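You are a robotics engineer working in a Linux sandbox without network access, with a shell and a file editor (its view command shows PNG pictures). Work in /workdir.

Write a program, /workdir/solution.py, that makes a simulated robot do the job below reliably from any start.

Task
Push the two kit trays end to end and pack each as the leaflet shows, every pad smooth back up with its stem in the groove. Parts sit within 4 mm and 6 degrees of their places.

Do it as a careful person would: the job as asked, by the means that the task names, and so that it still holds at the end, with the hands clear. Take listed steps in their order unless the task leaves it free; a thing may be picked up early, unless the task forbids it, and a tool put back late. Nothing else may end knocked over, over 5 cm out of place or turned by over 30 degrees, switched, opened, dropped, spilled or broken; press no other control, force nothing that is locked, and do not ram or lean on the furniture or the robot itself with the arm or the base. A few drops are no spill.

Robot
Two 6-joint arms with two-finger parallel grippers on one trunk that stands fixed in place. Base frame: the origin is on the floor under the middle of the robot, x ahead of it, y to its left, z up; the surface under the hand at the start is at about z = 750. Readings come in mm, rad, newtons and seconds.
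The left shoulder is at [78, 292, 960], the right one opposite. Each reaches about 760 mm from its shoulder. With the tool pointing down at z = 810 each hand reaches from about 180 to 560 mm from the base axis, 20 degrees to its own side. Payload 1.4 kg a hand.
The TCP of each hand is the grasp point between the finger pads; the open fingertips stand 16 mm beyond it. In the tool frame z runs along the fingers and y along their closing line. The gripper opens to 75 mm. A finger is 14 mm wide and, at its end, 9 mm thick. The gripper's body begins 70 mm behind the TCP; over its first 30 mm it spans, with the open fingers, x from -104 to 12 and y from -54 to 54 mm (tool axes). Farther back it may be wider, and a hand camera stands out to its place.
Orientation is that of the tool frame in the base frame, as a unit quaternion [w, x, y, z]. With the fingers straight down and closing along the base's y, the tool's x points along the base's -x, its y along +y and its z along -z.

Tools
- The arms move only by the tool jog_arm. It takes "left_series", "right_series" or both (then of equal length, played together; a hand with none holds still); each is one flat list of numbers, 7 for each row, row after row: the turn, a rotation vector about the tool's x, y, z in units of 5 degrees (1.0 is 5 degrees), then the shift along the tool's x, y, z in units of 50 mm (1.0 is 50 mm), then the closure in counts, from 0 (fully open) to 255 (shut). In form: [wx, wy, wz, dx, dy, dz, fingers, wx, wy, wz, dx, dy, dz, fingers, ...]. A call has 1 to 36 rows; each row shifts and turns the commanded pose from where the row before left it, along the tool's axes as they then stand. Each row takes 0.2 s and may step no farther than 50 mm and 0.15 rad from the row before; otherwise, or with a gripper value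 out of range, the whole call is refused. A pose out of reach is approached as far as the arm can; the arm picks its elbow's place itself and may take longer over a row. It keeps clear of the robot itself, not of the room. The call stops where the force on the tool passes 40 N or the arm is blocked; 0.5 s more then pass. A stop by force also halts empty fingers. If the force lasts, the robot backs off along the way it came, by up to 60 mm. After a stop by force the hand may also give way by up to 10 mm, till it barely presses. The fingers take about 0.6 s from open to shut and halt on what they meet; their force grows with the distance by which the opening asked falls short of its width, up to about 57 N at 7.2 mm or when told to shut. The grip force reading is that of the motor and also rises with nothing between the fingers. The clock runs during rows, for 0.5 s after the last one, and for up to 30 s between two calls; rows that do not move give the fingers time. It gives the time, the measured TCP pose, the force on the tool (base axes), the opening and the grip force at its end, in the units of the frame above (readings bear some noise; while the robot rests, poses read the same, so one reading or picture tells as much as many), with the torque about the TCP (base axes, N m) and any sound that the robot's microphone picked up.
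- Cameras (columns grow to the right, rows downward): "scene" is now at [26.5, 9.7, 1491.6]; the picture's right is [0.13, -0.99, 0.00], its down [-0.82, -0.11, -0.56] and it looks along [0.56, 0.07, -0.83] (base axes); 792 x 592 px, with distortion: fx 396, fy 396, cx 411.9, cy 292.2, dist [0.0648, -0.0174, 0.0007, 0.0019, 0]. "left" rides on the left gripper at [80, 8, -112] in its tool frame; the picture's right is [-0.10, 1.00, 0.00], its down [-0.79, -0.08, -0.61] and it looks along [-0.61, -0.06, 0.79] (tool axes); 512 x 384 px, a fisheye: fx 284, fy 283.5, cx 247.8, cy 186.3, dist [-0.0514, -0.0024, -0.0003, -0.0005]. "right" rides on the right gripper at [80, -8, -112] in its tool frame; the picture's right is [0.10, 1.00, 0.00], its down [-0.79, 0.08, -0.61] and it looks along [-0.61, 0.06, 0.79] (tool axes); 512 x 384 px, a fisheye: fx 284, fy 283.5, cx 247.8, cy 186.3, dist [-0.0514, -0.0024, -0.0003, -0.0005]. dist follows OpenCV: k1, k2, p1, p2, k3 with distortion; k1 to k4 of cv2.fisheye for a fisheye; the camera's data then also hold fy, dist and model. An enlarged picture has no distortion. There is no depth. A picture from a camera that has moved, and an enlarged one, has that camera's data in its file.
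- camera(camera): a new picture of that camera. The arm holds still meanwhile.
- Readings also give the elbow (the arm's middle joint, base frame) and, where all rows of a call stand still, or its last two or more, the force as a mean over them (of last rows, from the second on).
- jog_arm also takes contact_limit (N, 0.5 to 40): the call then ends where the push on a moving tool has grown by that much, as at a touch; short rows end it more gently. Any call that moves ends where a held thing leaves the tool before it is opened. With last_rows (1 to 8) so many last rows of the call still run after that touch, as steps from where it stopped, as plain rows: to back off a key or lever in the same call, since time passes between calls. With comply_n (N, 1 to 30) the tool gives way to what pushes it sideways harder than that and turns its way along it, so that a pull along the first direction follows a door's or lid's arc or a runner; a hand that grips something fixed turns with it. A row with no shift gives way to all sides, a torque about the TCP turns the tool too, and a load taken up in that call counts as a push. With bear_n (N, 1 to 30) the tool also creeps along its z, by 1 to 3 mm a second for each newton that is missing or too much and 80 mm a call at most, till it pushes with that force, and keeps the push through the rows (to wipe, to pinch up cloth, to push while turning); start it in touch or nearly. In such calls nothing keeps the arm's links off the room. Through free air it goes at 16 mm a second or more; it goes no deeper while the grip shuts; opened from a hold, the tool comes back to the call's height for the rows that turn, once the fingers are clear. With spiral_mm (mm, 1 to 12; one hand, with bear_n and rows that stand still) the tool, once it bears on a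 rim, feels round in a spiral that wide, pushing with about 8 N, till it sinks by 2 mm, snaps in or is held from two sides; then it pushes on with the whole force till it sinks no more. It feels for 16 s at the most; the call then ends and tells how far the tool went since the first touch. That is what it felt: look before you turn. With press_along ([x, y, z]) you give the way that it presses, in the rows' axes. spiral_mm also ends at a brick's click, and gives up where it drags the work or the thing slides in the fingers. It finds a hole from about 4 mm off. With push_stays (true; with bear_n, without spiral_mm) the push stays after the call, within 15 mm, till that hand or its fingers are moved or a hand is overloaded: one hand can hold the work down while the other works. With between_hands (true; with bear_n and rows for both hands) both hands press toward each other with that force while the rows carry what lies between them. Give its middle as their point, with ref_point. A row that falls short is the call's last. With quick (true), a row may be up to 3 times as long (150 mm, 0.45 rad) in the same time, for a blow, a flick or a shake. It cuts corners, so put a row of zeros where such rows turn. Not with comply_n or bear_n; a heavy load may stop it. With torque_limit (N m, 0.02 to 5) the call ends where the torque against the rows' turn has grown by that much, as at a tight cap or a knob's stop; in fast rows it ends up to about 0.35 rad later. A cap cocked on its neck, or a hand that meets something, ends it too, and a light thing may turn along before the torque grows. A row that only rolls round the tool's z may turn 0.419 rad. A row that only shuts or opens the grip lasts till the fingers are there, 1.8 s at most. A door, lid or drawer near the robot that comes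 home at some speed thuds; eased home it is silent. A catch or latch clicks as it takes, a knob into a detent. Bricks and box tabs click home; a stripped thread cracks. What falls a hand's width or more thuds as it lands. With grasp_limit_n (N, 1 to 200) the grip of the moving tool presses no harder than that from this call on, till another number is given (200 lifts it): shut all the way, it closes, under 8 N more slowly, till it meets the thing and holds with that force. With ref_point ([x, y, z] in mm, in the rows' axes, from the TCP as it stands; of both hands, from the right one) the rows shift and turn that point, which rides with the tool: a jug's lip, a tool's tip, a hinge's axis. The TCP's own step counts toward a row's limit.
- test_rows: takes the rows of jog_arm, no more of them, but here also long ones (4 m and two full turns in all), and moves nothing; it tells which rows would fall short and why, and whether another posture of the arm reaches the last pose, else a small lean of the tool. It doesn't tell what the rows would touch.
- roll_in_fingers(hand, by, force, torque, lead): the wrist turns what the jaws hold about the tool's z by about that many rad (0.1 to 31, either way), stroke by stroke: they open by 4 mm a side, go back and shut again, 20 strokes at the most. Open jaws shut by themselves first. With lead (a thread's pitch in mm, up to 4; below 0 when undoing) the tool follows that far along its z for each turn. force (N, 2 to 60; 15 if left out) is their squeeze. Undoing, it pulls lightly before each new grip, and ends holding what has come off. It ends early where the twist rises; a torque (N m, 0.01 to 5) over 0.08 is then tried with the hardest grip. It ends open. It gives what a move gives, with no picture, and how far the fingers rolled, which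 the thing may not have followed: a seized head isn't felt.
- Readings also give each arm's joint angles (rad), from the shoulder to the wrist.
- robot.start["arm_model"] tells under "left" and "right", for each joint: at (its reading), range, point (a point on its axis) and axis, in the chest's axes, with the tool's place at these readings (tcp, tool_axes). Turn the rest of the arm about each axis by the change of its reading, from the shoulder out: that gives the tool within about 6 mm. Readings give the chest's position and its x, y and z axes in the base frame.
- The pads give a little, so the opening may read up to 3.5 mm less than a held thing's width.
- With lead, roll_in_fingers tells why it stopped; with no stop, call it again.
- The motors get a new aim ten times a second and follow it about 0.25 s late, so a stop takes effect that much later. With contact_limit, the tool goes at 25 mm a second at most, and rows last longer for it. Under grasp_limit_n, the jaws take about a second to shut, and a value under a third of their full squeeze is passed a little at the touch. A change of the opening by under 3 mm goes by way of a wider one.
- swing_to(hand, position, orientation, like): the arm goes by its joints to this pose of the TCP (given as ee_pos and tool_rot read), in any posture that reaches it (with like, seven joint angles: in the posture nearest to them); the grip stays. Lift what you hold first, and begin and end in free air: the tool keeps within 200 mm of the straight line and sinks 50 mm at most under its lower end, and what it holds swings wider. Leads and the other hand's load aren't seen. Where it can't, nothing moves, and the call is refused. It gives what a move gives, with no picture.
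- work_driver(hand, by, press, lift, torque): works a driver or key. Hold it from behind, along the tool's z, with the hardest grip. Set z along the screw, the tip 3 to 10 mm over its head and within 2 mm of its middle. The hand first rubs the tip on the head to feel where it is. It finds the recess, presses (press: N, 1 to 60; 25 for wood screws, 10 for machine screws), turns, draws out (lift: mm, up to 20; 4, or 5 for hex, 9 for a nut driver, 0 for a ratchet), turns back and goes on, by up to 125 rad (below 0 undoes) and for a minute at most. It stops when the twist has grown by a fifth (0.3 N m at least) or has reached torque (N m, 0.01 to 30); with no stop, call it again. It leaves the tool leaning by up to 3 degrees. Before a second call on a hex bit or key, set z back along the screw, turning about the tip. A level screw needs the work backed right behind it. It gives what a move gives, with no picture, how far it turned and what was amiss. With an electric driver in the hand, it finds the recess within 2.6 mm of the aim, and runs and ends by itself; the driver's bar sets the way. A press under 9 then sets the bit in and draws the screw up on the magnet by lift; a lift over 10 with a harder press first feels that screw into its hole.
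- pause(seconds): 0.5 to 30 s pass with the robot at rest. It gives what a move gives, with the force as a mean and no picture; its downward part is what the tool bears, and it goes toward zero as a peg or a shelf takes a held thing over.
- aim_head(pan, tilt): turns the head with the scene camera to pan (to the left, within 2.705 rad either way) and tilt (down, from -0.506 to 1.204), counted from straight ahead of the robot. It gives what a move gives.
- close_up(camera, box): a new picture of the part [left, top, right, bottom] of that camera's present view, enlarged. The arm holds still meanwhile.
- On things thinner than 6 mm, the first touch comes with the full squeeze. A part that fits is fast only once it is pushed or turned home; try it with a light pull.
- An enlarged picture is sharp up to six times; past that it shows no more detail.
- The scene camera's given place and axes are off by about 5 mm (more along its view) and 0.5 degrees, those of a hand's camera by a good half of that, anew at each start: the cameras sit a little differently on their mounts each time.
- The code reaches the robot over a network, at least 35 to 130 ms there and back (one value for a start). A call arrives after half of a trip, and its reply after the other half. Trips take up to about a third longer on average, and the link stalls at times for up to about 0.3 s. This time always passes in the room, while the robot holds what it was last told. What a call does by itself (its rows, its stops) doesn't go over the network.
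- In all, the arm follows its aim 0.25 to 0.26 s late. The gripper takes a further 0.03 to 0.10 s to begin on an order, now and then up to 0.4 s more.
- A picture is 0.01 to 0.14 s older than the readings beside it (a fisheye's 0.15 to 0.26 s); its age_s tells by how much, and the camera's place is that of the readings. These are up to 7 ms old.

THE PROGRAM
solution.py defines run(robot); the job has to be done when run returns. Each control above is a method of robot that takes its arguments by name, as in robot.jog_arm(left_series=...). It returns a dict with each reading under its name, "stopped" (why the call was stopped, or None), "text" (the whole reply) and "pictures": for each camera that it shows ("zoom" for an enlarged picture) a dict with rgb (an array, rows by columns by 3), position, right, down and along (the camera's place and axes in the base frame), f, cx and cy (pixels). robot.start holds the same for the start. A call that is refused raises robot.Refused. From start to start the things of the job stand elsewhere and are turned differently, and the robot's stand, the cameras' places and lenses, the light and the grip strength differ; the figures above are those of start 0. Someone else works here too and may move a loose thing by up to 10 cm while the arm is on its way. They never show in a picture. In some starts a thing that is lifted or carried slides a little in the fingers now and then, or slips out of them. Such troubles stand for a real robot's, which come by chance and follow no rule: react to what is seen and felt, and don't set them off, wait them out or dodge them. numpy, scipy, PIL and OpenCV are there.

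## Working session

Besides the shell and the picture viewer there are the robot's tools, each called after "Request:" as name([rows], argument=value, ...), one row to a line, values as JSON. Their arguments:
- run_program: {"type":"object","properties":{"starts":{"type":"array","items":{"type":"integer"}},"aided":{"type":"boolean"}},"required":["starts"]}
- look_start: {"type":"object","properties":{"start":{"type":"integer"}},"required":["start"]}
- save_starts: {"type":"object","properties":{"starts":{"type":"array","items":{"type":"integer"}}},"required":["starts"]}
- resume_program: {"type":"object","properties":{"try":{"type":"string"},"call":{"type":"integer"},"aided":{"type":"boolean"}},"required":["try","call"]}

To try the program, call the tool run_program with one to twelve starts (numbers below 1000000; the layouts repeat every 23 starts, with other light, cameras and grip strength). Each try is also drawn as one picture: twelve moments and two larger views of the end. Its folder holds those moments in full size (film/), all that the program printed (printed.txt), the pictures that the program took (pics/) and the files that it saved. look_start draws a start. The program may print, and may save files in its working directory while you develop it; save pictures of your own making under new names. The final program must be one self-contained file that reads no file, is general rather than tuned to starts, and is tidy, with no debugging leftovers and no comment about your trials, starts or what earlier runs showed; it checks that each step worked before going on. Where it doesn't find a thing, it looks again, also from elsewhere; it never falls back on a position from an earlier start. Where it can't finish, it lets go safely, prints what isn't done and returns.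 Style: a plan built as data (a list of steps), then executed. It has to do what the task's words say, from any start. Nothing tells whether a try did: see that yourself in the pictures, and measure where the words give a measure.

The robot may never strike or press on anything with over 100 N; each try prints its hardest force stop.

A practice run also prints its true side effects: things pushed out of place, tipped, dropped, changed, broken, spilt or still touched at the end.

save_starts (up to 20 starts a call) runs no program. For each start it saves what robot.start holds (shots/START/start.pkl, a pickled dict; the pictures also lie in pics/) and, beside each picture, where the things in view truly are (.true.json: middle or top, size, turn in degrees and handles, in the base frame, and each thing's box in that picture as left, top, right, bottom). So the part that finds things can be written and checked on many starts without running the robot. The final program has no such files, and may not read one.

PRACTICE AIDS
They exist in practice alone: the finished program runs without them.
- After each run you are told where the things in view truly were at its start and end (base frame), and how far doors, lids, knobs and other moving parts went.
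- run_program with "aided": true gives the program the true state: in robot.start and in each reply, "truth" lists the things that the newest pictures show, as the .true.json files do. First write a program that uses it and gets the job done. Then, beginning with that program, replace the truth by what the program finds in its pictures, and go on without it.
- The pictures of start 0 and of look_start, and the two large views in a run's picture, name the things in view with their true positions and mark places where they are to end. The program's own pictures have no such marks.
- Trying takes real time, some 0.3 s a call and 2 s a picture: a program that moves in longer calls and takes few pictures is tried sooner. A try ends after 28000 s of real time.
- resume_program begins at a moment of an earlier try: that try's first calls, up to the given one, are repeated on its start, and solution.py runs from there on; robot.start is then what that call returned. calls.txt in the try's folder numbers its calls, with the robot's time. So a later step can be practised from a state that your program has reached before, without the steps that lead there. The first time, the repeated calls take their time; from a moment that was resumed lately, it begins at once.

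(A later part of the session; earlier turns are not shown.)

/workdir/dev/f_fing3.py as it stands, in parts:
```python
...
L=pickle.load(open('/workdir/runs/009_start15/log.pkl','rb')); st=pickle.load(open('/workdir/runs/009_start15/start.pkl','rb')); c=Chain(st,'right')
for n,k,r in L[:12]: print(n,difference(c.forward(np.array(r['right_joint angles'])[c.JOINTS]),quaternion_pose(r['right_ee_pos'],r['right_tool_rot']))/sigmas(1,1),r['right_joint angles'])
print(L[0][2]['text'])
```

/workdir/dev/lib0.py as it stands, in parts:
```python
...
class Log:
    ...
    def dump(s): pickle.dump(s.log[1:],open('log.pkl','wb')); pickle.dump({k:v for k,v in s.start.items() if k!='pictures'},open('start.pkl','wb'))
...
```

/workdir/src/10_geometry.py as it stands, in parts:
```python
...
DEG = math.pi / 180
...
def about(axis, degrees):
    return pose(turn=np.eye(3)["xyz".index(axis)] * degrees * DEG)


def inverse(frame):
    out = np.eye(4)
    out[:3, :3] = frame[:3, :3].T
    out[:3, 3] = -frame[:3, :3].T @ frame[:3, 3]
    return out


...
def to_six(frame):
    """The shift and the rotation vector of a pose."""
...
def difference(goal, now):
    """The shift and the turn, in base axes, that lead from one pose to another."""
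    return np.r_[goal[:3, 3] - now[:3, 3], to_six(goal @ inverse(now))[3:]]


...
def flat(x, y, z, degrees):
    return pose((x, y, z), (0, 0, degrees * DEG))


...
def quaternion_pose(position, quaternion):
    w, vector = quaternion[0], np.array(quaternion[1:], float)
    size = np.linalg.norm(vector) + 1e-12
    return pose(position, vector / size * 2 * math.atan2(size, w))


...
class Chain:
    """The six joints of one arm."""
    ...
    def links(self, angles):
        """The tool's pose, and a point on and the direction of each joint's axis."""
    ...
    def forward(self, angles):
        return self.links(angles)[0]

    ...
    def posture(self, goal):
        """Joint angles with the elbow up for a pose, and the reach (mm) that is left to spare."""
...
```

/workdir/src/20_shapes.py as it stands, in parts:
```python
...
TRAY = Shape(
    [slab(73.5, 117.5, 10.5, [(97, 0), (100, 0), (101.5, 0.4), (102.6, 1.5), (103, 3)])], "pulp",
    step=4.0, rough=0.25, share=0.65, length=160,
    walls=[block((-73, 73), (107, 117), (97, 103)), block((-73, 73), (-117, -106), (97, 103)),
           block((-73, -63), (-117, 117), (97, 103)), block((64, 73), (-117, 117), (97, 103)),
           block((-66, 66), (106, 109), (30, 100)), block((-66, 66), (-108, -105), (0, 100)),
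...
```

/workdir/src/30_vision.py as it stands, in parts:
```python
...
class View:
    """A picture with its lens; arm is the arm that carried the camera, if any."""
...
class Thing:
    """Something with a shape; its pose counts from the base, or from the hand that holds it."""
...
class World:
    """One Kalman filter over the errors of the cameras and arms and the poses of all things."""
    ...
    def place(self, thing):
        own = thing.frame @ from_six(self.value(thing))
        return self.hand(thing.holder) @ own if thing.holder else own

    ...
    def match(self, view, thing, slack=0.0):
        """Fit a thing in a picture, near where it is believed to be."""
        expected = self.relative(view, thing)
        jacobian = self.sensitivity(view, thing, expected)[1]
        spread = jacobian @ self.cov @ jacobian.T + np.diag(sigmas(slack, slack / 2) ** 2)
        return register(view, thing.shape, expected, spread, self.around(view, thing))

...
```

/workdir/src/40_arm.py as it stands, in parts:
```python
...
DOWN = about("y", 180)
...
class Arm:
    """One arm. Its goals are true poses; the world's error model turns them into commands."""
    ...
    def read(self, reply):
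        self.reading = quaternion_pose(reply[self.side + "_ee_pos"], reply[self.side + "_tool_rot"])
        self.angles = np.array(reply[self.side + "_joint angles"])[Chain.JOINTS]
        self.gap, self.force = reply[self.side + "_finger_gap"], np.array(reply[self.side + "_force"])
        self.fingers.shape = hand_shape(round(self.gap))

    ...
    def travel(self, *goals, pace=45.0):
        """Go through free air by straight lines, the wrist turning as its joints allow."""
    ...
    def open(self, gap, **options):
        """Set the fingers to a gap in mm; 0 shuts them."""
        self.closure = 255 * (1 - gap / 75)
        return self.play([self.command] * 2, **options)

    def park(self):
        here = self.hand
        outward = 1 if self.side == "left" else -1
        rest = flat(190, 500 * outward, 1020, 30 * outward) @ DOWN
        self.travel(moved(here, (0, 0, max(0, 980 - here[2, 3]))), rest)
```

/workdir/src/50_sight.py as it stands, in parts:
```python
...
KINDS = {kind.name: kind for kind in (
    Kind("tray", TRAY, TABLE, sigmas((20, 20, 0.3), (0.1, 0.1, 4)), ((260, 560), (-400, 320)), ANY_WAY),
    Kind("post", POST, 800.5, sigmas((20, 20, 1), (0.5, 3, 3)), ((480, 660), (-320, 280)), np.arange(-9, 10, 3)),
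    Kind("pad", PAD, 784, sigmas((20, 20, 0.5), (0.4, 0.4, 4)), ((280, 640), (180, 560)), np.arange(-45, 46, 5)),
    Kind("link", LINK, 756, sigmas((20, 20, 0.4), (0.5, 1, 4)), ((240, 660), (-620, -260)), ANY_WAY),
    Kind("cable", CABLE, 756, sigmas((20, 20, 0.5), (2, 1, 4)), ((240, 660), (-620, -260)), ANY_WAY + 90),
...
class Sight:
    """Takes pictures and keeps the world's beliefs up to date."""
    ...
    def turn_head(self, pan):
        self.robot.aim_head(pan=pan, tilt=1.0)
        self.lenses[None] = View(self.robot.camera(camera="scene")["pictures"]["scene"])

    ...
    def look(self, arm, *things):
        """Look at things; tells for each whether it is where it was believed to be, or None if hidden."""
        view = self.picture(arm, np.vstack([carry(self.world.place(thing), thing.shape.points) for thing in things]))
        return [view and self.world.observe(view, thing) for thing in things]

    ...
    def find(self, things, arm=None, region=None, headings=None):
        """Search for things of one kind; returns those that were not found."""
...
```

```bash
cd /workdir; cat src/40_arm.py src/50_sight.py; cat dev/debug.py dev/x_push.py dev/tv.py dev/build.py
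```

```text
# ---------------------------------------------------------------- moving

DOWN = about("y", 180)


class Trouble(Exception):
    """A step did not work."""


def between(start, end, share):
    step = difference(end, start) * share
    return moved(start, step[:3], step[3:])


class Arm:
    """One arm. Its goals are true poses; the world's error model turns them into commands."""

    def __init__(self, robot, world, side):
        self.robot, self.world, self.side = robot, world, side
        self.chain, self.load, self.closure = Chain(robot.start, side), 0.0, 0.0
        self.fingers = Thing(side + " hand", None)
        self.read(robot.start)
        self.command = self.reading
        self.mount = inverse(self.reading) @ View(robot.start["pictures"][side]).given
        world.add_arm(self)

    def read(self, reply):
        self.reading = quaternion_pose(reply[self.side + "_ee_pos"], reply[self.side + "_tool_rot"])
        self.angles = np.array(reply[self.side + "_joint angles"])[Chain.JOINTS]
        self.gap, self.force = reply[self.side + "_finger_gap"], np.array(reply[self.side + "_force"])
        self.fingers.shape = hand_shape(round(self.gap))

    @property
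    def hand(self):
        return self.world.hand(self)

    def limbs(self):
        """Poses of the upper arm and the forearm, z along each."""
        _, points, axes = self.chain.links(self.angles)
        along = [(points[i + 1] - points[i]) / np.linalg.norm(points[i + 1] - points[i]) for i in (1, 2)]
        return [frame_of([np.cross(axes[1], z), axes[1], z], point) for z, point in zip(along, points[1:])]

    def aim(self, goal):
        """The reading that the hand gives when it truly is at a pose."""
        reading = goal
        for _ in range(3):
            reading = inverse(self.world.warp(self, self.chain.posture(reading)[0])) @ goal
        return reading

    def spare(self, goal):
        return self.chain.posture(self.aim(goal))[1]

    def play(self, path, pace=35.0, **options):
        """Lead the command through these poses, easing in and out, at most pace mm a row."""
        path = [self.command] + path
        steps = [difference(end, start) for start, end in zip(path, path[1:])]
        marks = np.cumsum([0] + [max(np.linalg.norm(step[:3]), 360 * np.linalg.norm(step[3:]), 1e-6) for step in steps])
        count = math.ceil(1.5 * marks[-1] / pace)
        rows, start = [], self.reading
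        for share in np.arange(1, count + 1) / count:
            mark = marks[-1] * share ** 2 * (3 - 2 * share)
            index = min(np.searchsorted(marks, mark), len(path) - 1) - 1
            goal = between(path[index], path[index + 1], (mark - marks[index]) / (marks[index + 1] - marks[index]))
            step, self.command = to_six(inverse(self.command) @ goal), goal
            rows.append([*step[3:] / (5 * DEG), *step[:3] / 50, self.closure])
        rows.append([0] * 6 + [self.closure])
        for first in range(0, len(rows), 36):
            series = [float(number) for row in rows[first:first + 36] for number in row]
            reply = self.robot.jog_arm(**{self.side + "_series": series}, **options)
            self.read(reply)
            if reply["stopped"]:
                self.command = self.reading
                break
        travel = difference(self.reading, start)
        self.world.fade(self, np.linalg.norm(travel[:3]) + 200 * np.linalg.norm(travel[3:]))
        return reply["stopped"]

    def travel(self, *goals, pace=45.0):
        """Go through free air by straight lines, the wrist turning as its joints allow."""
        path, start = [], self.command
        for end in map(self.aim, goals):
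            first, last = self.chain.posture(start)[0], self.chain.posture(end)[0]
            for share in np.arange(1, 8) / 8:
                path.append(self.chain.forward(first + share * (last - first)))
                path[-1][:3, 3] = between(start, end, share)[:3, 3]
            path.append(end)
            start = end
        stopped = self.play(path, pace)
        if stopped:
            raise Trouble(f"the {self.side} arm was stopped ({stopped})")

    def shift(self, *goals, pace=15.0):
        """Move the command by just what lies between the hand and each goal."""
        lead = self.command @ inverse(self.reading)
        return self.play([lead @ self.aim(goal) for goal in goals], pace)

    def miss(self, goal):
        return difference(goal, self.hand)

    def settle(self, goal, within=1.0, tries=5):
        """Work the soft joints up to a pose; True if the hand got there."""
        for _ in range(tries):
            miss = self.miss(goal)
            if np.linalg.norm(miss[:3]) < within and np.linalg.norm(miss[3:]) < 0.7 * within * DEG:
                return True
            self.shift(goal)
        return np.linalg.norm(self.miss(goal)[:3]) < 2 * within

    def open(self, gap, **options):
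        """Set the fingers to a gap in mm; 0 shuts them."""
        self.closure = 255 * (1 - gap / 75)
        return self.play([self.command] * 2, **options)

    def park(self):
        here = self.hand
        outward = 1 if self.side == "left" else -1
        rest = flat(190, 500 * outward, 1020, 30 * outward) @ DOWN
        self.travel(moved(here, (0, 0, max(0, 980 - here[2, 3]))), rest)

# ---------------------------------------------------------------- finding things

Kind = collections.namedtuple("Kind", "name shape height spread region headings")
ANY_WAY = np.arange(-90, 90, 5)
KINDS = {kind.name: kind for kind in (
    Kind("tray", TRAY, TABLE, sigmas((20, 20, 0.3), (0.1, 0.1, 4)), ((260, 560), (-400, 320)), ANY_WAY),
    Kind("post", POST, 800.5, sigmas((20, 20, 1), (0.5, 3, 3)), ((480, 660), (-320, 280)), np.arange(-9, 10, 3)),
    Kind("pad", PAD, 784, sigmas((20, 20, 0.5), (0.4, 0.4, 4)), ((280, 640), (180, 560)), np.arange(-45, 46, 5)),
    Kind("link", LINK, 756, sigmas((20, 20, 0.4), (0.5, 1, 4)), ((240, 660), (-620, -260)), ANY_WAY),
    Kind("cable", CABLE, 756, sigmas((20, 20, 0.5), (2, 1, 4)), ((240, 660), (-620, -260)), ANY_WAY + 90),
    Kind("pouch", POUCH, 756, sigmas((20, 20, 0.5), (3, 1, 4)), ((440, 680), (-620, -260)), np.arange(-108, -71, 3)))}


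class Sight:
    """Takes pictures and keeps the world's beliefs up to date."""

    def __init__(self, robot, world, arms):
        self.robot, self.world = robot, world
        self.lenses = {arm: View(robot.start["pictures"][arm.side], arm) for arm in arms}
        self.lenses[None] = View(robot.start["pictures"]["scene"])

    def turn_head(self, pan):
        self.robot.aim_head(pan=pan, tilt=1.0)
        self.lenses[None] = View(self.robot.camera(camera="scene")["pictures"]["scene"])

    def picture(self, arm, points):
        """A picture of these points from an arm's camera, or from the head's; None if they are out of view."""
        lens, camera = self.lenses[arm], arm.side if arm else "scene"
        seen = carry(inverse(self.world.eye(lens)), points)
        pixels = lens.pixels(seen[seen[:, 2] > 10])
        if not len(pixels):
            return None
        pad = max(12.0, (lens.size[0] / 6 - np.ptp(pixels, axis=0).max()) / 2)
        low, high = np.maximum(pixels.min(0) - pad, 0), np.minimum(pixels.max(0) + pad, lens.size - 1)
        if (high - low).min() < 20:
            return None
        if (high - low).max() > (0.4 if arm else 0.8) * lens.size[0]:
            view = View(self.robot.camera(camera=camera)["pictures"][camera], arm)
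        else:
            box = [int(edge) for edge in (*low, *high)]
            view = View(self.robot.close_up(camera=camera, box=box)["pictures"]["zoom"], arm)
        if arm:
            arm.reading = view.given @ inverse(arm.mount)
        return view

    def look(self, arm, *things):
        """Look at things; tells for each whether it is where it was believed to be, or None if hidden."""
        view = self.picture(arm, np.vstack([carry(self.world.place(thing), thing.shape.points) for thing in things]))
        return [view and self.world.observe(view, thing) for thing in things]

    def candidates(self, kind, arm, region, headings, count):
        """Poses, best first, at which something of a kind is seen."""
        world, reach = self.world, np.abs(kind.shape.points[:, :2]).max()
        view = self.picture(arm, block(*(np.add(span, (-reach, reach)) * 0.5 + np.array(span) * 0.5 for span in region),
                                       (TABLE, kind.height + kind.shape.points[:, 2].max())))
        if view is None:
            return []
        eye, found = world.eye(view), []
        others = world.around(view, None)
        for frame, score in search(view, eye, kind.shape, pose((0, 0, kind.height)), region, headings, 2 * count + 3):
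            fit = register(view, kind.shape, inverse(eye) @ frame, np.diag(sigmas(3, (1, 1, 3)) ** 2), others)
            if fit.share > kind.shape.share - 0.1 and fit.length > 2 * kind.shape.length - 30:
                found.append((score + fit.share, frame))
        return [frame for _, frame in sorted(found, key=lambda each: -each[0])]

    def admit(self, thing, frame, arm=None):
        """Check a candidate in a close picture, either way round, and take it on if it holds."""
        world, shape = self.world, thing.shape
        for other in world.things:
            if other.shape is shape and other is not thing and np.linalg.norm((world.place(other) - frame)[:3, 3]) < 20:
                return False
        view = self.picture(arm, carry(frame, shape.points * 1.15))
        if view is None:
            return False
        eye, others, fits = world.eye(view), world.around(view, thing), []
        for turn in (0, 180):
            start = inverse(eye) @ frame @ about("z", turn)
            fit = register(view, shape, start, np.diag(sigmas((4, 4, 2), (1, 1, 3)) ** 2), others)
            fits.append((fit.share + (facing(view, fit.pose) if shape is TRAY else 0), turn, fit))
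        _, turn, fit = max(fits, key=lambda each: each[0])
        if fit.share < shape.share or fit.length < shape.length:
            return False
        world.put(thing, frame @ about("z", turn), thing.kind.spread)
        world.learn(view, thing, fit)
        return True

    def find(self, things, arm=None, region=None, headings=None):
        """Search for things of one kind; returns those that were not found."""
        kind, missing = things[0].kind, list(things)
        for thing in things:
            self.world.drop(thing)
        headings = kind.headings if headings is None else headings
        for frame in self.candidates(kind, arm, region or kind.region, headings, len(things)):
            if missing and self.admit(missing[0], frame, arm):
                missing.pop(0)
        return missing


def facing(view, relative):
    """How much brighter a tray is on its ledges than where they would be were it turned round."""
    ledges = np.vstack([block(np.arange(-58, -38, 4), np.r_[-60:-38:4, -16:22:4], [100]),
                        block(np.arange(17, 32, 4), np.r_[-72:-48:4], [95])])
    here, opposite = (sample(view.tone("pulp"), view.pixels(carry(relative, ledges * (sign, sign, 1)))[None]).mean()
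                      for sign in (1, -1))
    return 3 * (here - opposite) / (here + opposite)
# ---- development only
import pickle, time
np.set_printoptions(precision=1, suppress=True, linewidth=200)
_count=[0]; _shown=[]; _T0=time.time()
def six(f): return np.round(to_six(f)/sigmas(1,1),1).tolist()
def _draw(view,items,fits):
    im=np.ascontiguousarray((255*(view.rgb/255.)**.6).astype('u1'))
    for shape,rel,others,color in fits:
        for p in edges(view,shape,rel,others)[1]: cv2.circle(im,tuple((p*16).astype(int)),12,color,-1,cv2.LINE_AA,4)
    return im
_obs=World.observe; _match=World.match; _learn=World.learn; _pic=Sight.picture
_last={}
def _picture(self,arm,points):
    v=_pic(self,arm,points)
    if v is not None: _count[0]+=1; v.n=_count[0]; v.fits=[]
    return v
def _m(self,view,thing,slack=0.0):
    f=_match(self,view,thing,slack); _last.setdefault('fits',[]).append(f); return f
def _save(view): cv2.imwrite(f'v{view.n:03d}.jpg',_draw(view,None,view.fits)[:,:,::-1],[cv2.IMWRITE_JPEG_QUALITY,88])
def _o(self,view,thing):
    _last['fits']=[]; before=self.relative(view,thing); others=self.around(view,thing)
    r=_obs(self,view,thing); f=max(_last['fits'],key=lambda f:f.share)
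    print(f"  v{view.n} {view.arm.side[0] if view.arm else 's'} {thing.name}: {r} {'/'.join(f'{g.share:.2f}' for g in _last['fits'])} L{f.length:.0f} d={six(inverse(before)@(self.relative(view,thing) if r else f.pose))}")
    view.fits.append((thing.shape,self.relative(view,thing) if r else f.pose,others,(0,255,0) if r else (255,0,0))); _save(view)
    return r
World.observe=_o; World.match=_m; Sight.picture=_picture
_admit=Sight.admit
def _a(self,thing,frame,arm=None):
    r=_admit(self,thing,frame,arm); print(f'  v{_count[0]} admit {thing.name} {r}',six(self.world.place(thing) if r else frame)); return r
Sight.admit=_a
def calib(world):
    for k in world.blocks:
        if isinstance(k,tuple) and k[1] in('joints','mount','stand'): print('   ',k[0].side,k[1],world.value(k)/(DEG if k[1] in('joints','sag') else sigmas(1,1)))
    print('    scene',world.value('scene')/sigmas(1,1))
def run(robot):
    world = World()
    L, R = arms = [Arm(robot, world, s) for s in ("left", "right")]
    sight = Sight(robot, world, arms)
    for a in arms: a.park()
    sight.turn_head(0.0)
    things = {k: [Thing(f"{k}{i}", kind.shape, kind) for i in (0, 1)] for k, kind in KINDS.items()}
    for k in ('tray',): print(k, [t.name for t in sight.find(things[k])], time.time()-_T0)
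    trays = sorted(things["tray"], key=lambda t: world.place(t)[1, 3])
    for a, t in ((L, trays[1]), (R, trays[0])):
        x, y = world.place(t)[:2, 3]; s = 1 if a is L else -1
        for roll, tilt, h in ((0, 10, 160), (50*s, 10, 150), (0, 40, 150)):
            a.travel(flat(x, y, 853, roll) @ about("y", -tilt) @ DOWN @ pose((0, 0, -h)))
            sight.look(a, a.fingers, t, *[u for u in trays if u is not t])
        if a is L: a.park()
    calib(world)
    t = trays[0]; a = R
    def rep(tag):
        world.loosen(t, sigmas((5, 5, .5), (.7, .7, 3))); sight.look(None, t)
        print(tag, 'tray', six(world.place(t)), 'hand in tray', six(inverse(world.place(t)) @ a.hand @ DOWN), 'F', a.force)
    a.open(66)
    T = world.place(t)
    P = lambda X, Y, z: T @ pose((X, Y, z)) @ DOWN
    for i in range(2):
        T = world.place(t); a.travel(P(-21, -19.5, 150))
        if sight.look(a, t)[0]: break
        a.park(); sight.find([t])
    T = world.place(t)
    a.settle(P(-21, -19.5, 130)); a.shift(P(-21, -19.5, 90)); a.settle(P(-21, -19.5, 86)); rep('in')
    for X in (-26, -31, -41, -21, -11, -1):
        a.shift(P(X, -19.5, 86), pace=5); rep(f'X{X}')
    a.shift(P(-7, -19.5, 86)); a.shift(P(-7, -19.5, 140)); rep('out')
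    a.open(0); T = world.place(t)
    a.settle(P(-21, -88, 130)); a.shift(P(-21, -88, 95)); rep('in')
    for Y in (75,60,40):
        a.shift(P(-21, Y-175, 95), pace=5); rep(f'Y{Y}')
    a.shift(P(-21, -125, 95)); a.shift(P(-21, -125, 150)); rep('out')
import sys,cv2,numpy as np
from cam import tile
run=sys.argv[1]; cols=int(sys.argv[2]); w=int(sys.argv[3]); ims=[]
for n in sys.argv[4:]:
    im=cv2.imread(f'/workdir/runs/{run}/v{int(n):03d}.jpg') if n.isdigit() else cv2.imread(f'/workdir/runs/{run}/{n}')
    if im is None: continue
    s=min(w/im.shape[1],w*.8/im.shape[0]); im=cv2.resize(im,None,fx=s,fy=s,interpolation=cv2.INTER_AREA if s<1 else cv2.INTER_CUBIC); cv2.putText(im,n[-16:],(5,18),0,.6,(0,255,255),2); ims.append(im)
cv2.imwrite('/workdir/v/a.png',tile(ims,cols))
import glob,sys
def text(upto=None):
    return "\n".join(open(f).read().rstrip("\n")+"\n" for f in sorted(glob.glob('/workdir/src/*.py')) if upto is None or f.split('/')[-1][:2]<=upto)
if __name__=='__main__':
    t=text()
    for extra in sys.argv[1:]: t+="\n\n"+open(extra).read()
    compile(t,'solution.py','exec'); open('/workdir/solution.py','w').write(t); print(len(t.splitlines()),'lines')
```

View /workdir/start0/pics/000_scene.png

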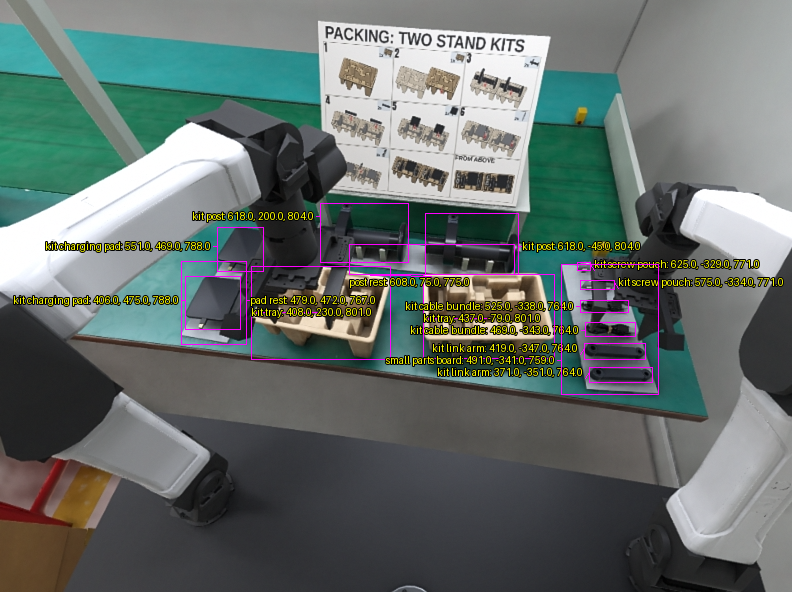

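View /workdir/v/above_raw.png

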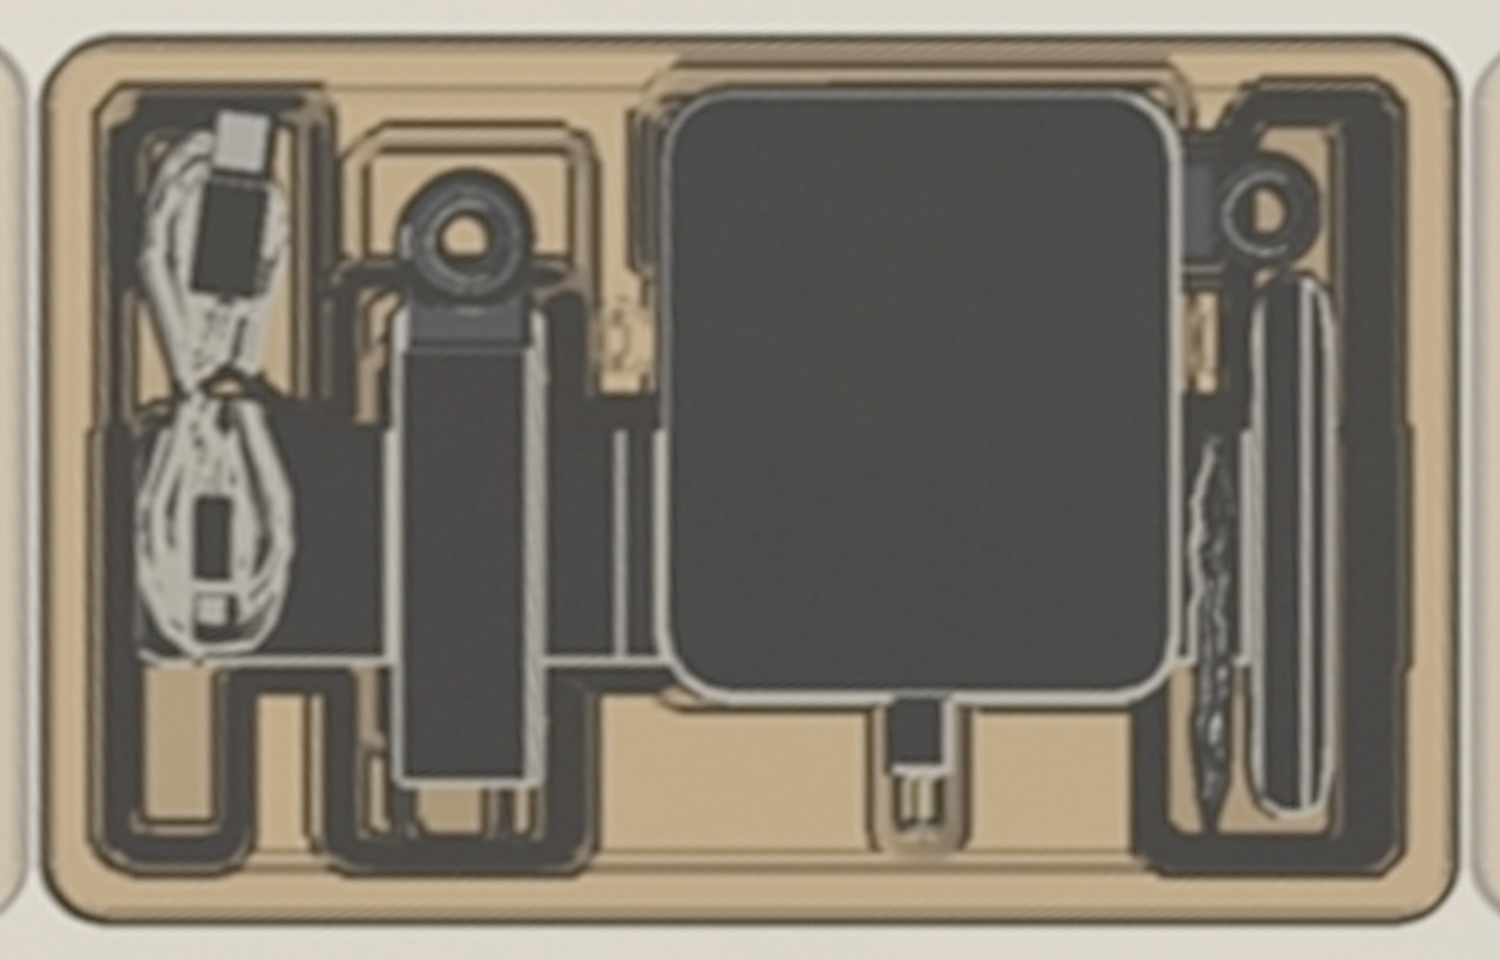

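```bash
cd /workdir; cat dev/lay.py | head -40; cd dev; python lay.py | head -40; cat ../shots/0/pics/000_scene.true.json | head -c 3000
```

```text
from S import *
def layout(n):
    d={}
    st=pickle.load(open(f'/workdir/shots/{n}/start.pkl','rb'))
    for c in('scene','left','right'):
        f=f'/workdir/shots/{n}/pics/000_{c}.true.json'
        if os.path.exists(f):
            for t in json.load(open(f))['things']:
                l=d.setdefault(t['name'],[])
                if not any(o['centre']==t['centre'] for o in l): l.append(t)
    for l in d.values(): l.sort(key=lambda t:(t['centre'][1] if t['name'] in('kit tray','kit post') else t['centre'][0]))
    return st,d
if __name__=='__main__':
    for n in range(23):
        st,d=layout(n); f=lambda k:' '.join(f"({t['centre'][0]:.0f},{t['centre'][1]:.0f},{(t['yaw']+90+180)%360-180:.0f})" for t in d.get(k,[]))
        print(n,'post',[t['centre'][:2] for t in d['kit post']],'tray',f('kit tray'),'board',f('small parts board'),'rest',f('pad rest'),'leaf',d['leaflet'][0]['centre'] if 'leaflet' in d else '',st['chest position'])
    c=Chain(st,'right'); print(c.points,c.axes,c.range,c.rest,c.tool)
0 post [[618.0, -45.0], [618.0, 200.0]] tray (437,-79,8) (408,230,-4) board (491,-341,5) rest (479,472,-3) leaf  [0.0, -0.1, 960.1]
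1 post [[568.0, -145.0], [568.0, 100.0]] tray (401,-200,10) (388,130,0) board (441,-422,-2) rest (475,346,-2) leaf  [0.1, 0.0, 960.0]
2 post [[568.0, -246.0], [568.0, -1.0]] tray (385,-310,11) (387,4,4) board (439,-544,1) rest (442,295,22) leaf  [-0.1, -0.2, 960.0]
3 post [[618.0, -196.0], [618.0, 49.0]] tray (462,-165,4) (423,99,178) board (507,-430,9) rest (505,317,4) leaf  [-0.0, -0.0, 959.9]
4 post [[618.0, -96.0], [618.0, 149.0]] tray (433,-137,13) (449,147,173) board (491,-385,-1) rest (491,363,8) leaf  [-0.0, -0.1, 960.1]
5 post [[518.0, -196.0], [518.0, 49.0]] tray (324,-230,8) (338,80,0) board (406,-473,-5) rest (406,318,-10) leaf [669.0, -59.0, 1017.0] [0.0, 0.0, 960.2]
6 post [[568.0, -195.0], [568.0, 50.0]] tray (393,-209,9) (385,94,-12) board (440,-444,2) rest (465,325,1) leaf  [-0.1, 0.1, 959.9]
7 post [[518.0, -196.0], [518.0, 49.0]] tray (360,-229,-1) (338,80,0) board (392,-489,-4) rest (418,322,-14) leaf [662.0, -77.0, 1017.0] [0.1, 0.1, 960.0]
8 post [[568.0, -196.0], [568.0, 49.0]] tray (416,-172,-3) (350,106,-179) board (445,-478,-10) rest (474,314,3) leaf  [0.2, 0.0, 960.1]
9 post [[568.0, -46.0], [568.0, 199.0]] tray (371,-44,-15) (388,230,0) board (439,-344,4) rest (452,483,5) leaf [715.0, 80.0, 1017.0] [-0.1, 0.0, 959.8]
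10 post [[618.0, -96.0], [618.0, 149.0]] tray (444,-115,5) (438,180,0) board (484,-345,2) rest (511,433,-24) leaf  [-0.1, -0.1, 960.0]
11 post [[568.0, -246.0], [568.0, -1.0]] tray (393,-259,-1) (388,30,0) board (447,-518,-9) rest (436,253,-1) leaf  [0.1, 0.1, 960.0]
12 post [[518.0, -146.0], [518.0, 99.0]] tray (344,-180,6) (338,130,0) board (392,-442,4) rest (413,372,-3) leaf [662.0, -17.0, 1017.0] [-0.1, 0.0, 960.2]
13 post [[618.0, -196.0], [618.0, 49.0]] tray (450,-257,-2) (438,80,0) board (489,-484,5) rest (520,316,-6) leaf  [-0.0, 0.0, 960.0]
14 post [[568.0, -146.0], [568.0, 99.0]] tray (397,-136,10) (401,154,-180) board (461,-396,-2) rest (439,392,8) leaf [718.0, -10.0, 1017.0] [0.0, -0.1, 960.0]
15 post [[518.0, -96.0], [518.0, 149.0]] tray (360,-159,4) (338,180,0) board (400,-402,7) rest (402,430,4) leaf [666.0, 44.0, 1017.0] [0.1, 0.1, 959.9]
16 post [[618.0, -96.0], [618.0, 149.0]] tray (446,-120,8) (438,180,0) board (508,-355,0) rest (498,416,16) leaf  [0.0, -0.3, 959.9]
17 post [[618.0, -96.0], [618.0, 149.0]] tray (426,-117,5) (438,180,0) board (508,-355,0) rest (509,407,-9) leaf  [0.0, 0.1, 959.9]
18 post [[618.0, -46.0], [618.0, 199.0]] tray (438,-61,163) (438,230,0) board (496,-306,-3) rest (491,419,0) leaf  [-0.1, -0.0, 959.9]
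19 post [[618.0, -96.0], [618.0, 149.0]] tray (465,-85,3) (438,180,0) board (499,-384,-1) rest (494,426,9) leaf  [-0.1, -0.0, 959.9]
20 post [[568.0, -146.0], [568.0, 99.0]] tray (404,-149,-9) (388,130,0) board (446,-428,-3) rest (467,344,3) leaf [721.0, -17.0, 1017.0] [-0.1, -0.0, 959.8]
21 post [[618.0, -96.0], [618.0, 149.0]] tray (464,-89,4) (413,194,171) board (498,-365,-10) rest (501,435,13) leaf  [-0.1, -0.1, 959.9]
22 post [[618.0, -196.0], [618.0, 49.0]] tray (453,-230,10) (438,80,0) board (489,-470,1) rest (501,298,-3) leaf  [0.0, -0.0, 960.1]
[[  59.94 -300.01  919.2 ]
 [  75.44 -312.72  960.1 ]
 [  91.33 -325.72 1223.3 ]
 [ 284.8  -484.26 1255.8 ]
 [ 315.7  -509.56 1182.1 ]
 [ 285.1  -485.06 1146.5 ]] [[ 0.    0.    1.  ]
 [ 0.63  0.77  0.  ]
 [ 0.63  0.77  0.  ]
 [ 0.63  0.77  0.  ]
 [-0.77  0.63 -0.01]
 [-0.   -0.01 -1.  ]] [[-2.58  3.02]
 [-1.54  2.06]
 [ 0.03  3.05]
 [-1.54  1.54]
 [ 0.03  3.11]
 [-2.06  2.06]] [-0.69  0.08  1.6   1.45  1.58 -0.68] [[  -1.      0.     -0.    240.8 ]
 [   0.      1.     -0.01 -486.65]
{"time_s": 0.0, "things": [{"name": "kit post", "centre": [618.0, 200.0, 804.0], "size": [92.0, 107.0, 199.0], "yaw": 0.0, "tilt": 90, "foot_top_z": [753.0, 854.0], "box": [320, 203, 408, 262]}, {"name": "kit link arm", "centre": [371.0, -351.0, 764.0], "size": [109.0, 19.0, 16.0], "yaw": -83.0, "tilt": 0, "foot_top_z": [756.0, 772.0], "box": [589, 367, 652, 382]}, {"name": "kit charging pad", "centre": [406.0, 475.0, 788.0], "size": [86.0, 123.0, 8.0], "yaw": -90.0, "tilt": 0, "foot_top_z": [784.0, 792.0], "box": [185, 276, 240, 329]}, {"name": "kit screw pouch", "centre": [575.0, -334.0, 771.0], "size": [66.0, 30.0, 6.0], "yaw": -85.0, "tilt": 90, "foot_top_z": [756.0, 786.0], "box": [580, 280, 614, 289]}, {"name": "kit cable bundle", "centre":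 [469.0, -343.0, 764.0], "size": [91.0, 29.0, 17.0], "yaw": -87.0, "tilt": 0, "foot_top_z": [756.0, 773.0], "box": [585, 322, 635, 336]}, {"name": "kit tray", "centre": [437.0, -79.0, 801.0], "size": [235.0, 147.0, 103.0], "yaw": -82.0, "tilt": 0, "foot_top_z": [750.0, 853.0], "box": [423, 274, 554, 358]}, {"name": "kit post", "centre": [618.0, -45.0, 804.0], "size": [92.0, 107.0, 199.0], "yaw": 0.0, "tilt": 90, "foot_top_z": [753.0, 854.0], "box": [425, 213, 518, 274]}, {"name": "kit link arm", "centre": [419.0, -347.0, 764.0], "size": [109.0, 19.0, 16.0], "yaw": -86.0, "tilt": 0, "foot_top_z": [756.0, 772.0], "box": [584, 343, 645, 359]}, {"name": "kit charging pad", "centre": [551.0, 469.0, 788.0], "size": [86.0, 123.0, 8.0], "yaw": -95.0, "tilt": 0, "foot_top_z": [784.0, 792.0], "box": [217, 227, 263, 271]}, {"name": "kit screw pouch", "centre": [625.0, -329.0, 771.0], "size": [66.0, 30.0, 6.0], "yaw": -85.0, "tilt": 90, "foot_top_z": [756.0, 786.0], "box": [577, 262, 590, 270]}, {"name": "kit cable bundle", "centre": [525.0, -338.0, 764.0], "size": [91.0, 29.0, 17.0], "yaw": -84.0, "tilt": 0, "foot_top_z": [756.0, 773.0], "box": [580, 300, 628, 312]}, {"name": "kit tray", "centre": [408.0, 230.0, 801.0], "size": [235.0, 147.0, 103.0], "yaw": -94.0, "tilt": 0, "foot_top_z": [750.0, 853.0], "box": [251, 266, 390, 359]}, {"name": "small parts board", "centre": [491.0, -341.0, 759.0], "size": [130.0, 300.0, 18.0], "yaw": -85.0, "tilt": 0, "foot_top_z": [750.0, 768.0], "box": [561, 264, 658, 394]}, {"name": "pad rest", "centre": [479.0, 472.0, 767.0], "size": [100.0, 285.0, 34.0], "yaw": -93.0, "tilt": 0, "foot_top_z": [750.0, 784.0], "box": [181, 261, 246, 344]}, {"name": "post rest", "centre": [608.0, 75.0, 775.0], "size": [460.0, 80.0, 50.0], "yaw": -90.0, "tilt": 0,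 "foot_top_z": [750.0, 800.0], "box": [349, 244, 514, 274]}]}
```

```bash
cd /workdir; cat > dev/x_fric.py <<'EOF'
def run(robot):
    world = World()
    L, R = arms = [Arm(robot, world, s) for s in ("left", "right")]
    a = R; ch = a.chain
    L.park()
    a.travel(flat(400, -150, 960, 0) @ about("y", -10) @ DOWN)
    q = lambda f: ch.posture(f)[0]
    def exact(f):
        g = q(f)
        for _ in range(3):
            t, p, ax = ch.links(g); J = np.vstack([np.cross(ax, t[:3, 3] - p).T, ax.T]); g = g + np.linalg.solve(J, difference(f, t))
        return g
    log = []
    def go(*qs):
        rows = []
        for qq in qs:
            goal = ch.forward(qq); step, a.command = to_six(inverse(a.command) @ goal), goal
            rows += [*step[3:] / (5 * DEG), *step[:3] / 50, 0]
        a.read(robot.jog_arm(right_series=[float(r) for r in rows]))
        log.append((np.array(qs), exact(a.reading), a.force, a.angles)); return log[-1][1]
    q0 = exact(a.command); m0 = exact(a.reading)
    print('lag0', (q0 - m0) * 1e3)
    for signs in ([1, 1, 1, 1, 1, 1], [1, -1, 1, -1, 1, -1]):
        c = q0.copy(); out = []
        for s in [1] * 10 + [-1] * 20 + [1] * 10:
            c = c + s * 4e-3 * np.array(signs); out.append(np.r_[(c - q0)[0], go(c, c) - q0] * 1e3)
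        print(np.array(out).T.round(0).astype(int))
    rng = np.random.default_rng(0)
    band = np.array([4, 11, 11, 6, 9, 5]) * 1e-3
    for name, amps in (('plain', []), ('d1', [2, -1.6, 1.3, -1, .7, -.4]), ('d2', [3, 3, -2.4, -2.4, 1.8, 1.8, -1.3, -1.3, .8, .8, -.4, -.4])):
        out = []
        for i in range(8):
            away = q0 + rng.choice([-1, 1], 6) * rng.uniform(.02, .06, 6) * (1, 1, 1, .7, .7, .7)
            go((q0 + away) / 2, away, away)
            out.append((go((q0 + away) / 2, q0, *[q0 + k * band for k in amps], q0, q0) - q0) * 1e3)
        print(name, np.mean(out, 0), np.std(out, 0))
    m = exact(a.reading); a.read(robot.pause(seconds=5)); print('creep', (exact(a.reading) - m) * 1e3)
    pickle.dump(log, open('fric.pkl', 'wb'))
EOF
python dev/build.py dev/debug.py dev/x_fric.py
```

```text
932 lines
```

Request:
run_program(starts=[15], aided=true)

```text
start 15: the program crashed; ended at 136 s after 116 calls; force stops 0; side effects: none; picture: runs/013_start15/film.png
truly, at the start (base frame, mm): kit post middle [518.0, 149.0, 804.0], turned 0.0 degrees; kit link arm middle [281.0, -416.0, 764.0], turned -81.0 degrees; kit charging pad middle [330.0, 424.0, 788.0], turned -83.0 degrees; kit screw pouch middle [484.0, -392.0, 771.0], turned -83.0 degrees; kit cable bundle middle [378.0, -405.0, 764.0], turned -85.0 degrees; kit tray middle [360.0, -159.0, 801.0], turned -86.0 degrees; kit post middle [518.0, -96.0, 804.0], turned 0.0 degrees; kit link arm middle [328.0, -410.0, 764.0], turned -84.0 degrees; kit charging pad middle [474.0, 436.0, 788.0], turned -88.0 degrees; kit screw pouch middle [534.0, -387.0, 771.0], turned -83.0 degrees; kit cable bundle middle [434.0, -398.0, 764.0], turned -82.0 degrees;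 kit tray middle [338.0, 180.0, 801.0], turned -90.0 degrees; small parts board middle [400.0, -402.0, 759.0], turned -83.0 degrees; post rest middle [508.0, 25.0, 775.0], turned -90.0 degrees; pad rest middle [402.0, 430.0, 767.0], turned -86.0 degrees; leaflet middle [666.0, 44.0, 1017.0], turned -90.0 degrees
truly, at the end (base frame, mm): kit post middle [518.0, 149.0, 804.0], turned 0.0 degrees; kit link arm middle [281.0, -416.0, 764.0], turned -81.0 degrees; kit charging pad middle [330.0, 424.0, 788.0], turned -83.0 degrees; kit screw pouch middle [484.0, -392.0, 771.0], turned -83.0 degrees; kit cable bundle middle [378.0, -405.0, 764.0], turned -85.0 degrees; kit tray middle [360.0, -159.0, 801.0], turned -86.0 degrees; kit post middle [518.0, -96.0, 804.0], turned 0.0 degrees; kit link arm middle [328.0, -410.0, 764.0], turned -84.0 degrees; kit charging pad middle [474.0, 436.0, 788.0], turned -88.0 degrees; kit screw pouch middle [534.0, -387.0, 771.0], turned -83.0 degrees; kit cable bundle middle [434.0, -398.0, 764.0], turned -82.0 degrees; kit tray middle [338.0, 180.0, 801.0], turned -90.0 degrees; post rest middle [508.0, 25.0, 775.0], turned -90.0 degrees; leaflet middle [666.0, 44.0, 1017.0], turned -90.0 degrees; pad rest middle [402.0, 430.0, 767.0], turned -86.0 degrees; small parts board middle [400.0, -402.0, 759.0], turned -83.0 degrees
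-20 -12  -9  -7]
 [ -2   0   1  12  11  13  21  24  30  33  33  33  30  27  24  21  21  13  10   3   1   2  -8 -10 -16 -15 -29 -27 -34 -34 -33 -34 -33 -29 -24 -24 -21 -17  -9 -11]
 [ -5   3   2  15  13  14  18  25  30  30  29  29  30  28  28  20  18   8   6   3  -4  -3  -6 -13 -17 -21 -27 -26 -34 -36 -35 -35 -38 -30 -27 -26 -18 -16  -9 -10]]
[[  4   8  12  16  20  24  28  32  36  40  36  32  28  24  20  16  12   8   4   0  -4  -8 -12 -16 -20 -24 -28 -32 -36 -40 -36 -32 -28 -24 -20 -16 -12  -8  -4   0]
 [  0   0   5  12  15  22  23  28  30  38  36  35  31  29  22  19  17  10   9   5  -1  -6 -11 -14 -19 -22 -22 -28 -33 -38 -37 -35 -32 -27 -24 -22 -16 -14  -7  -7]
 [-11 -12 -10 -10 -10 -13 -18 -18 -21 -23 -23 -24 -24 -23 -23 -25 -22 -16 -12  -7  -3  -3   4   6  13  15  14  18  22  34  34  33  31  34  32  30  27  24  17  11]
 [ -3  -1   4  10  11  15  24  22  25  27  27  29  29  27  27  29  23  15   9   3  -1   1  -5  -7 -17 -19 -18 -20 -20 -35 -35 -32 -31 -36 -28 -26 -22 -19 -12  -5]
 [ -3  -4  -6 -12 -12 -17 -26 -21 -29 -29 -29 -31 -30 -29 -23 -22 -19 -10  -8   2   5   3  10  12  21  23  22  26  27  39  39  30  32  34  27  23  21  16  11   5]
 [  0   0   2   7  11  20  20  25  25  33  33  31  28  25  23  20  20   9  11   7   2   0  -9 -11 -17 -19 -19 -26 -30 -36 -36 -35 -31 -29 -24 -25 -17 -18  -9 -10]
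 [ -9 -10 -13 -11 -18 -18 -20 -25 -32 -36 -36 -34 -33 -31 -25 -20 -20 -13 -12  -6  -1   4   4  13  11  18  20  22  28  33  32  31  31  26  25  17  18  10   8  -2]]
plain [ 1.1  4.9  0.4  1.   1.3 -1.5] [ 3.9 13.4  8.7  6.3  5.5  6.7]
d1 [-1.6  1.2  2.4  0.5 -0.6 -0.7] [2.3 2.3 3.  1.5 1.2 2.7]
Traceback (most recent call last):
  File "solution.py", line 929, in run
    out.append((go((q0 + away) / 2, q0, *[q0 + k * band for k in amps], q0, q0) - q0) * 1e3)
                ~~^^^^^^^^^^^^^^^^^^^^^^^^^^^^^^^^^^^^^^^^^^^^^^^^^^^^^^^^^^^^^
  File "solution.py", line 913, in go
    a.read(robot.jog_arm(right_series=[float(r) for r in rows]))
           ~~~~~~~~~~~~~^^^^^^^^^^^^^^^^^^^^^^^^^^^^^^^^^^^^^^^
Refused: row 5 steps farther than a row can; nothing moved
```

```bash
cd /workdir; head -20 runs/013_start15/printed.txt
```

```text
lag0 [ 2.3  4.8 -3.8 -8.6  3.9  5.7]
[[  4   8  12  16  20  24  28  32  36  40  36  32  28  24  20  16  12   8   4   0  -4  -8 -12 -16 -20 -24 -28 -32 -36 -40 -36 -32 -28 -24 -20 -16 -12  -8  -4   0]
 [  0   3   5  13  15  19  25  25  32  36  35  33  30  26  22  19  17  11   7   2  -2  -3 -10 -11 -20 -19 -28 -28 -34 -38 -36 -34 -33 -31 -25 -20 -18 -12  -9  -6]
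 [ -5  -2   3   6  14  14  21  20  29  32  31  32  30  33  32  31  28  24  20  14  11  10   4  -2  -8 -12 -14 -18 -21 -27 -27 -27 -28 -27 -27 -26 -24 -18 -15 -14]
 [  6   5   4  10  12  19  22  27  31  33  33  32  35  27  21  22  11  10   8   6   0  -6  -8  -9 -14 -17 -22 -28 -31 -32 -35 -35 -32 -30 -28 -24 -16 -16 -10  -4]
 [  7   8  13  14  19  19  26  23  31  35  35  35  31  32  30  21  21  16  13   4   1   2  -1  -8 -12 -18 -19 -25 -27 -33 -32 -30 -27 -27 -23 -22 -20 -12  -9  -7]
 [ -2   0   1  12  11  13  21  24  30  33  33  33  30  27  24  21  21  13  10   3   1   2  -8 -10 -16 -15 -29 -27 -34 -34 -33 -34 -33 -29 -24 -24 -21 -17  -9 -11]
 [ -5   3   2  15  13  14  18  25  30  30  29  29  30  28  28  20  18   8   6   3  -4  -3  -6 -13 -17 -21 -27 -26 -34 -36 -35 -35 -38 -30 -27 -26 -18 -16  -9 -10]]
[[  4   8  12  16  20  24  28  32  36  40  36  32  28  24  20  16  12   8   4   0  -4  -8 -12 -16 -20 -24 -28 -32 -36 -40 -36 -32 -28 -24 -20 -16 -12  -8  -4   0]
 [  0   0   5  12  15  22  23  28  30  38  36  35  31  29  22  19  17  10   9   5  -1  -6 -11 -14 -19 -22 -22 -28 -33 -38 -37 -35 -32 -27 -24 -22 -16 -14  -7  -7]
 [-11 -12 -10 -10 -10 -13 -18 -18 -21 -23 -23 -24 -24 -23 -23 -25 -22 -16 -12  -7  -3  -3   4   6  13  15  14  18  22  34  34  33  31  34  32  30  27  24  17  11]
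 [ -3  -1   4  10  11  15  24  22  25  27  27  29  29  27  27  29  23  15   9   3  -1   1  -5  -7 -17 -19 -18 -20 -20 -35 -35 -32 -31 -36 -28 -26 -22 -19 -12  -5]
 [ -3  -4  -6 -12 -12 -17 -26 -21 -29 -29 -29 -31 -30 -29 -23 -22 -19 -10  -8   2   5   3  10  12  21  23  22  26  27  39  39  30  32  34  27  23  21  16  11   5]
 [  0   0   2   7  11  20  20  25  25  33  33  31  28  25  23  20  20   9  11   7   2   0  -9 -11 -17 -19 -19 -26 -30 -36 -36 -35 -31 -29 -24 -25 -17 -18  -9 -10]
 [ -9 -10 -13 -11 -18 -18 -20 -25 -32 -36 -36 -34 -33 -31 -25 -20 -20 -13 -12  -6  -1   4   4  13  11  18  20  22  28  33  32  31  31  26  25  17  18  10   8  -2]]
plain [ 1.1  4.9  0.4  1.   1.3 -1.5] [ 3.9 13.4  8.7  6.3  5.5  6.7]
d1 [-1.6  1.2  2.4  0.5 -0.6 -0.7] [2.3 2.3 3.  1.5 1.2 2.7]
Traceback (most recent call last):
```

```bash
cd /workdir; cat > dev/x_fric.py <<'EOF'
def run(robot):
    world = World()
    L, R = arms = [Arm(robot, world, s) for s in ("left", "right")]
    sight = Sight(robot, world, arms)
    a = R; ch = a.chain
    L.park(); R.park(); sight.turn_head(0.0)
    trays = [Thing(f"tray{i}", TRAY, KINDS['tray']) for i in (0, 1)]
    sight.find(trays); t = min(trays, key=lambda t: world.place(t)[1, 3])
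    a.travel(flat(*world.place(t)[:2, 3], 960, 0) @ about("y", -10) @ DOWN)
    sight.look(a, a.fingers, t); sight.look(a, t)
    q = lambda f: ch.posture(f)[0]
    def exact(f):
        g = q(f)
        for _ in range(3):
            t, p, ax = ch.links(g); J = np.vstack([np.cross(ax, t[:3, 3] - p).T, ax.T]); g = g + np.linalg.solve(J, difference(f, t))
        return g
    log = []
    def go(*qs):
        rows = []
        for qq in qs:
            goal = ch.forward(qq); step, a.command = to_six(inverse(a.command) @ goal), goal
            rows += [*step[3:] / (5 * DEG), *step[:3] / 50, 0]
        a.read(robot.jog_arm(right_series=[float(r) for r in rows]))
        r0, ang = a.reading, a.angles
        v = View(robot.camera(camera='right')['pictures']['right'], a)
        f = world.match(v, t, 2.0)
        r1 = robot.pause(seconds=0.5); 
        log.append(dict(c=qs[-1], ee=r0, q=exact(r0), ang=ang, cam=v.given, rel=f.pose, info=f.information, share=f.share, ee2=quaternion_pose(r1['right_ee_pos'], r1['right_tool_rot']), ang2=np.array(r1['right_joint angles'])[Chain.JOINTS], F=a.force))
    c = exact(a.command)
    for s in [1] * 14 + [-1] * 10:
        c = c + s * 4e-3 * np.array([1, 1, 1, -1, 1, 1]); go(c, c)
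    pickle.dump((log, a.mount), open('fric.pkl', 'wb'))
EOF
python dev/build.py dev/debug.py dev/x_fric.py
```

```text
926 lines
```

Request:
run_program(starts=[15], aided=true)

```text
start 15: the program ran to its end; ended at 66 s after 82 calls; force stops 0; side effects: none; picture: runs/014_start15/film.png
truly, at the start (base frame, mm): kit post middle [518.0, 149.0, 804.0], turned 0.0 degrees; kit link arm middle [281.0, -416.0, 764.0], turned -81.0 degrees; kit charging pad middle [330.0, 424.0, 788.0], turned -83.0 degrees; kit screw pouch middle [484.0, -392.0, 771.0], turned -83.0 degrees; kit cable bundle middle [378.0, -405.0, 764.0], turned -85.0 degrees; kit tray middle [360.0, -159.0, 801.0], turned -86.0 degrees; kit post middle [518.0, -96.0, 804.0], turned 0.0 degrees; kit link arm middle [328.0, -410.0, 764.0], turned -84.0 degrees; kit charging pad middle [474.0, 436.0, 788.0], turned -88.0 degrees; kit screw pouch middle [534.0, -387.0, 771.0], turned -83.0 degrees; kit cable bundle middle [434.0, -398.0, 764.0], turned -82.0 degrees; kit tray middle [338.0, 180.0, 801.0], turned -90.0 degrees; small parts board middle [400.0, -402.0, 759.0], turned -83.0 degrees; post rest middle [508.0, 25.0, 775.0], turned -90.0 degrees; pad rest middle [402.0, 430.0, 767.0], turned -86.0 degrees; leaflet middle [666.0, 44.0, 1017.0], turned -90.0 degrees
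truly, at the end (base frame, mm): kit post middle [518.0, 149.0, 804.0], turned 0.0 degrees; kit link arm middle [281.0, -416.0, 764.0], turned -81.0 degrees; kit charging pad middle [330.0, 424.0, 788.0], turned -83.0 degrees; kit screw pouch middle [484.0, -392.0, 771.0], turned -83.0 degrees; kit cable bundle middle [378.0, -405.0, 764.0], turned -85.0 degrees; kit tray middle [360.0, -159.0, 801.0], turned -86.0 degrees; kit post middle [518.0, -96.0, 804.0], turned 0.0 degrees; kit link arm middle [328.0, -410.0, 764.0], turned -84.0 degrees; kit charging pad middle [474.0, 436.0, 788.0], turned -88.0 degrees; kit screw pouch middle [534.0, -387.0, 771.0], turned -83.0 degrees; kit cable bundle middle [434.0, -398.0, 764.0], turned -82.0 degrees; kit tray middle [338.0, 180.0, 801.0], turned -90.0 degrees; post rest middle [508.0, 25.0, 775.0], turned -90.0 degrees; small parts board middle [400.0, -402.0, 759.0], turned -83.0 degrees; pad rest middle [402.0, 430.0, 767.0], turned -86.0 degrees; leaflet middle [666.0, 44.0, 1017.0], turned -90.0 degrees
  v2 admit tray0 True [342.4, 177.3, 750.0, -0.0, -0.0, -0.6]
  v3 admit tray1 True [359.9, -162.3, 750.0, 0.0, -0.0, 3.0]
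  v4 r right hand: True 0.88 L224 d=[-2.5, -2.2, -3.3, 0.1, -0.1, 0.0]
  v4 r tray1: True 1.00 L580 d=[-2.8, 3.7, 0.4, 0.1, 1.0, 3.2]
  v5 r tray1: True 1.00 L572 d=[-0.3, -0.1, -0.1, 0.0, 0.0, 0.0]
```

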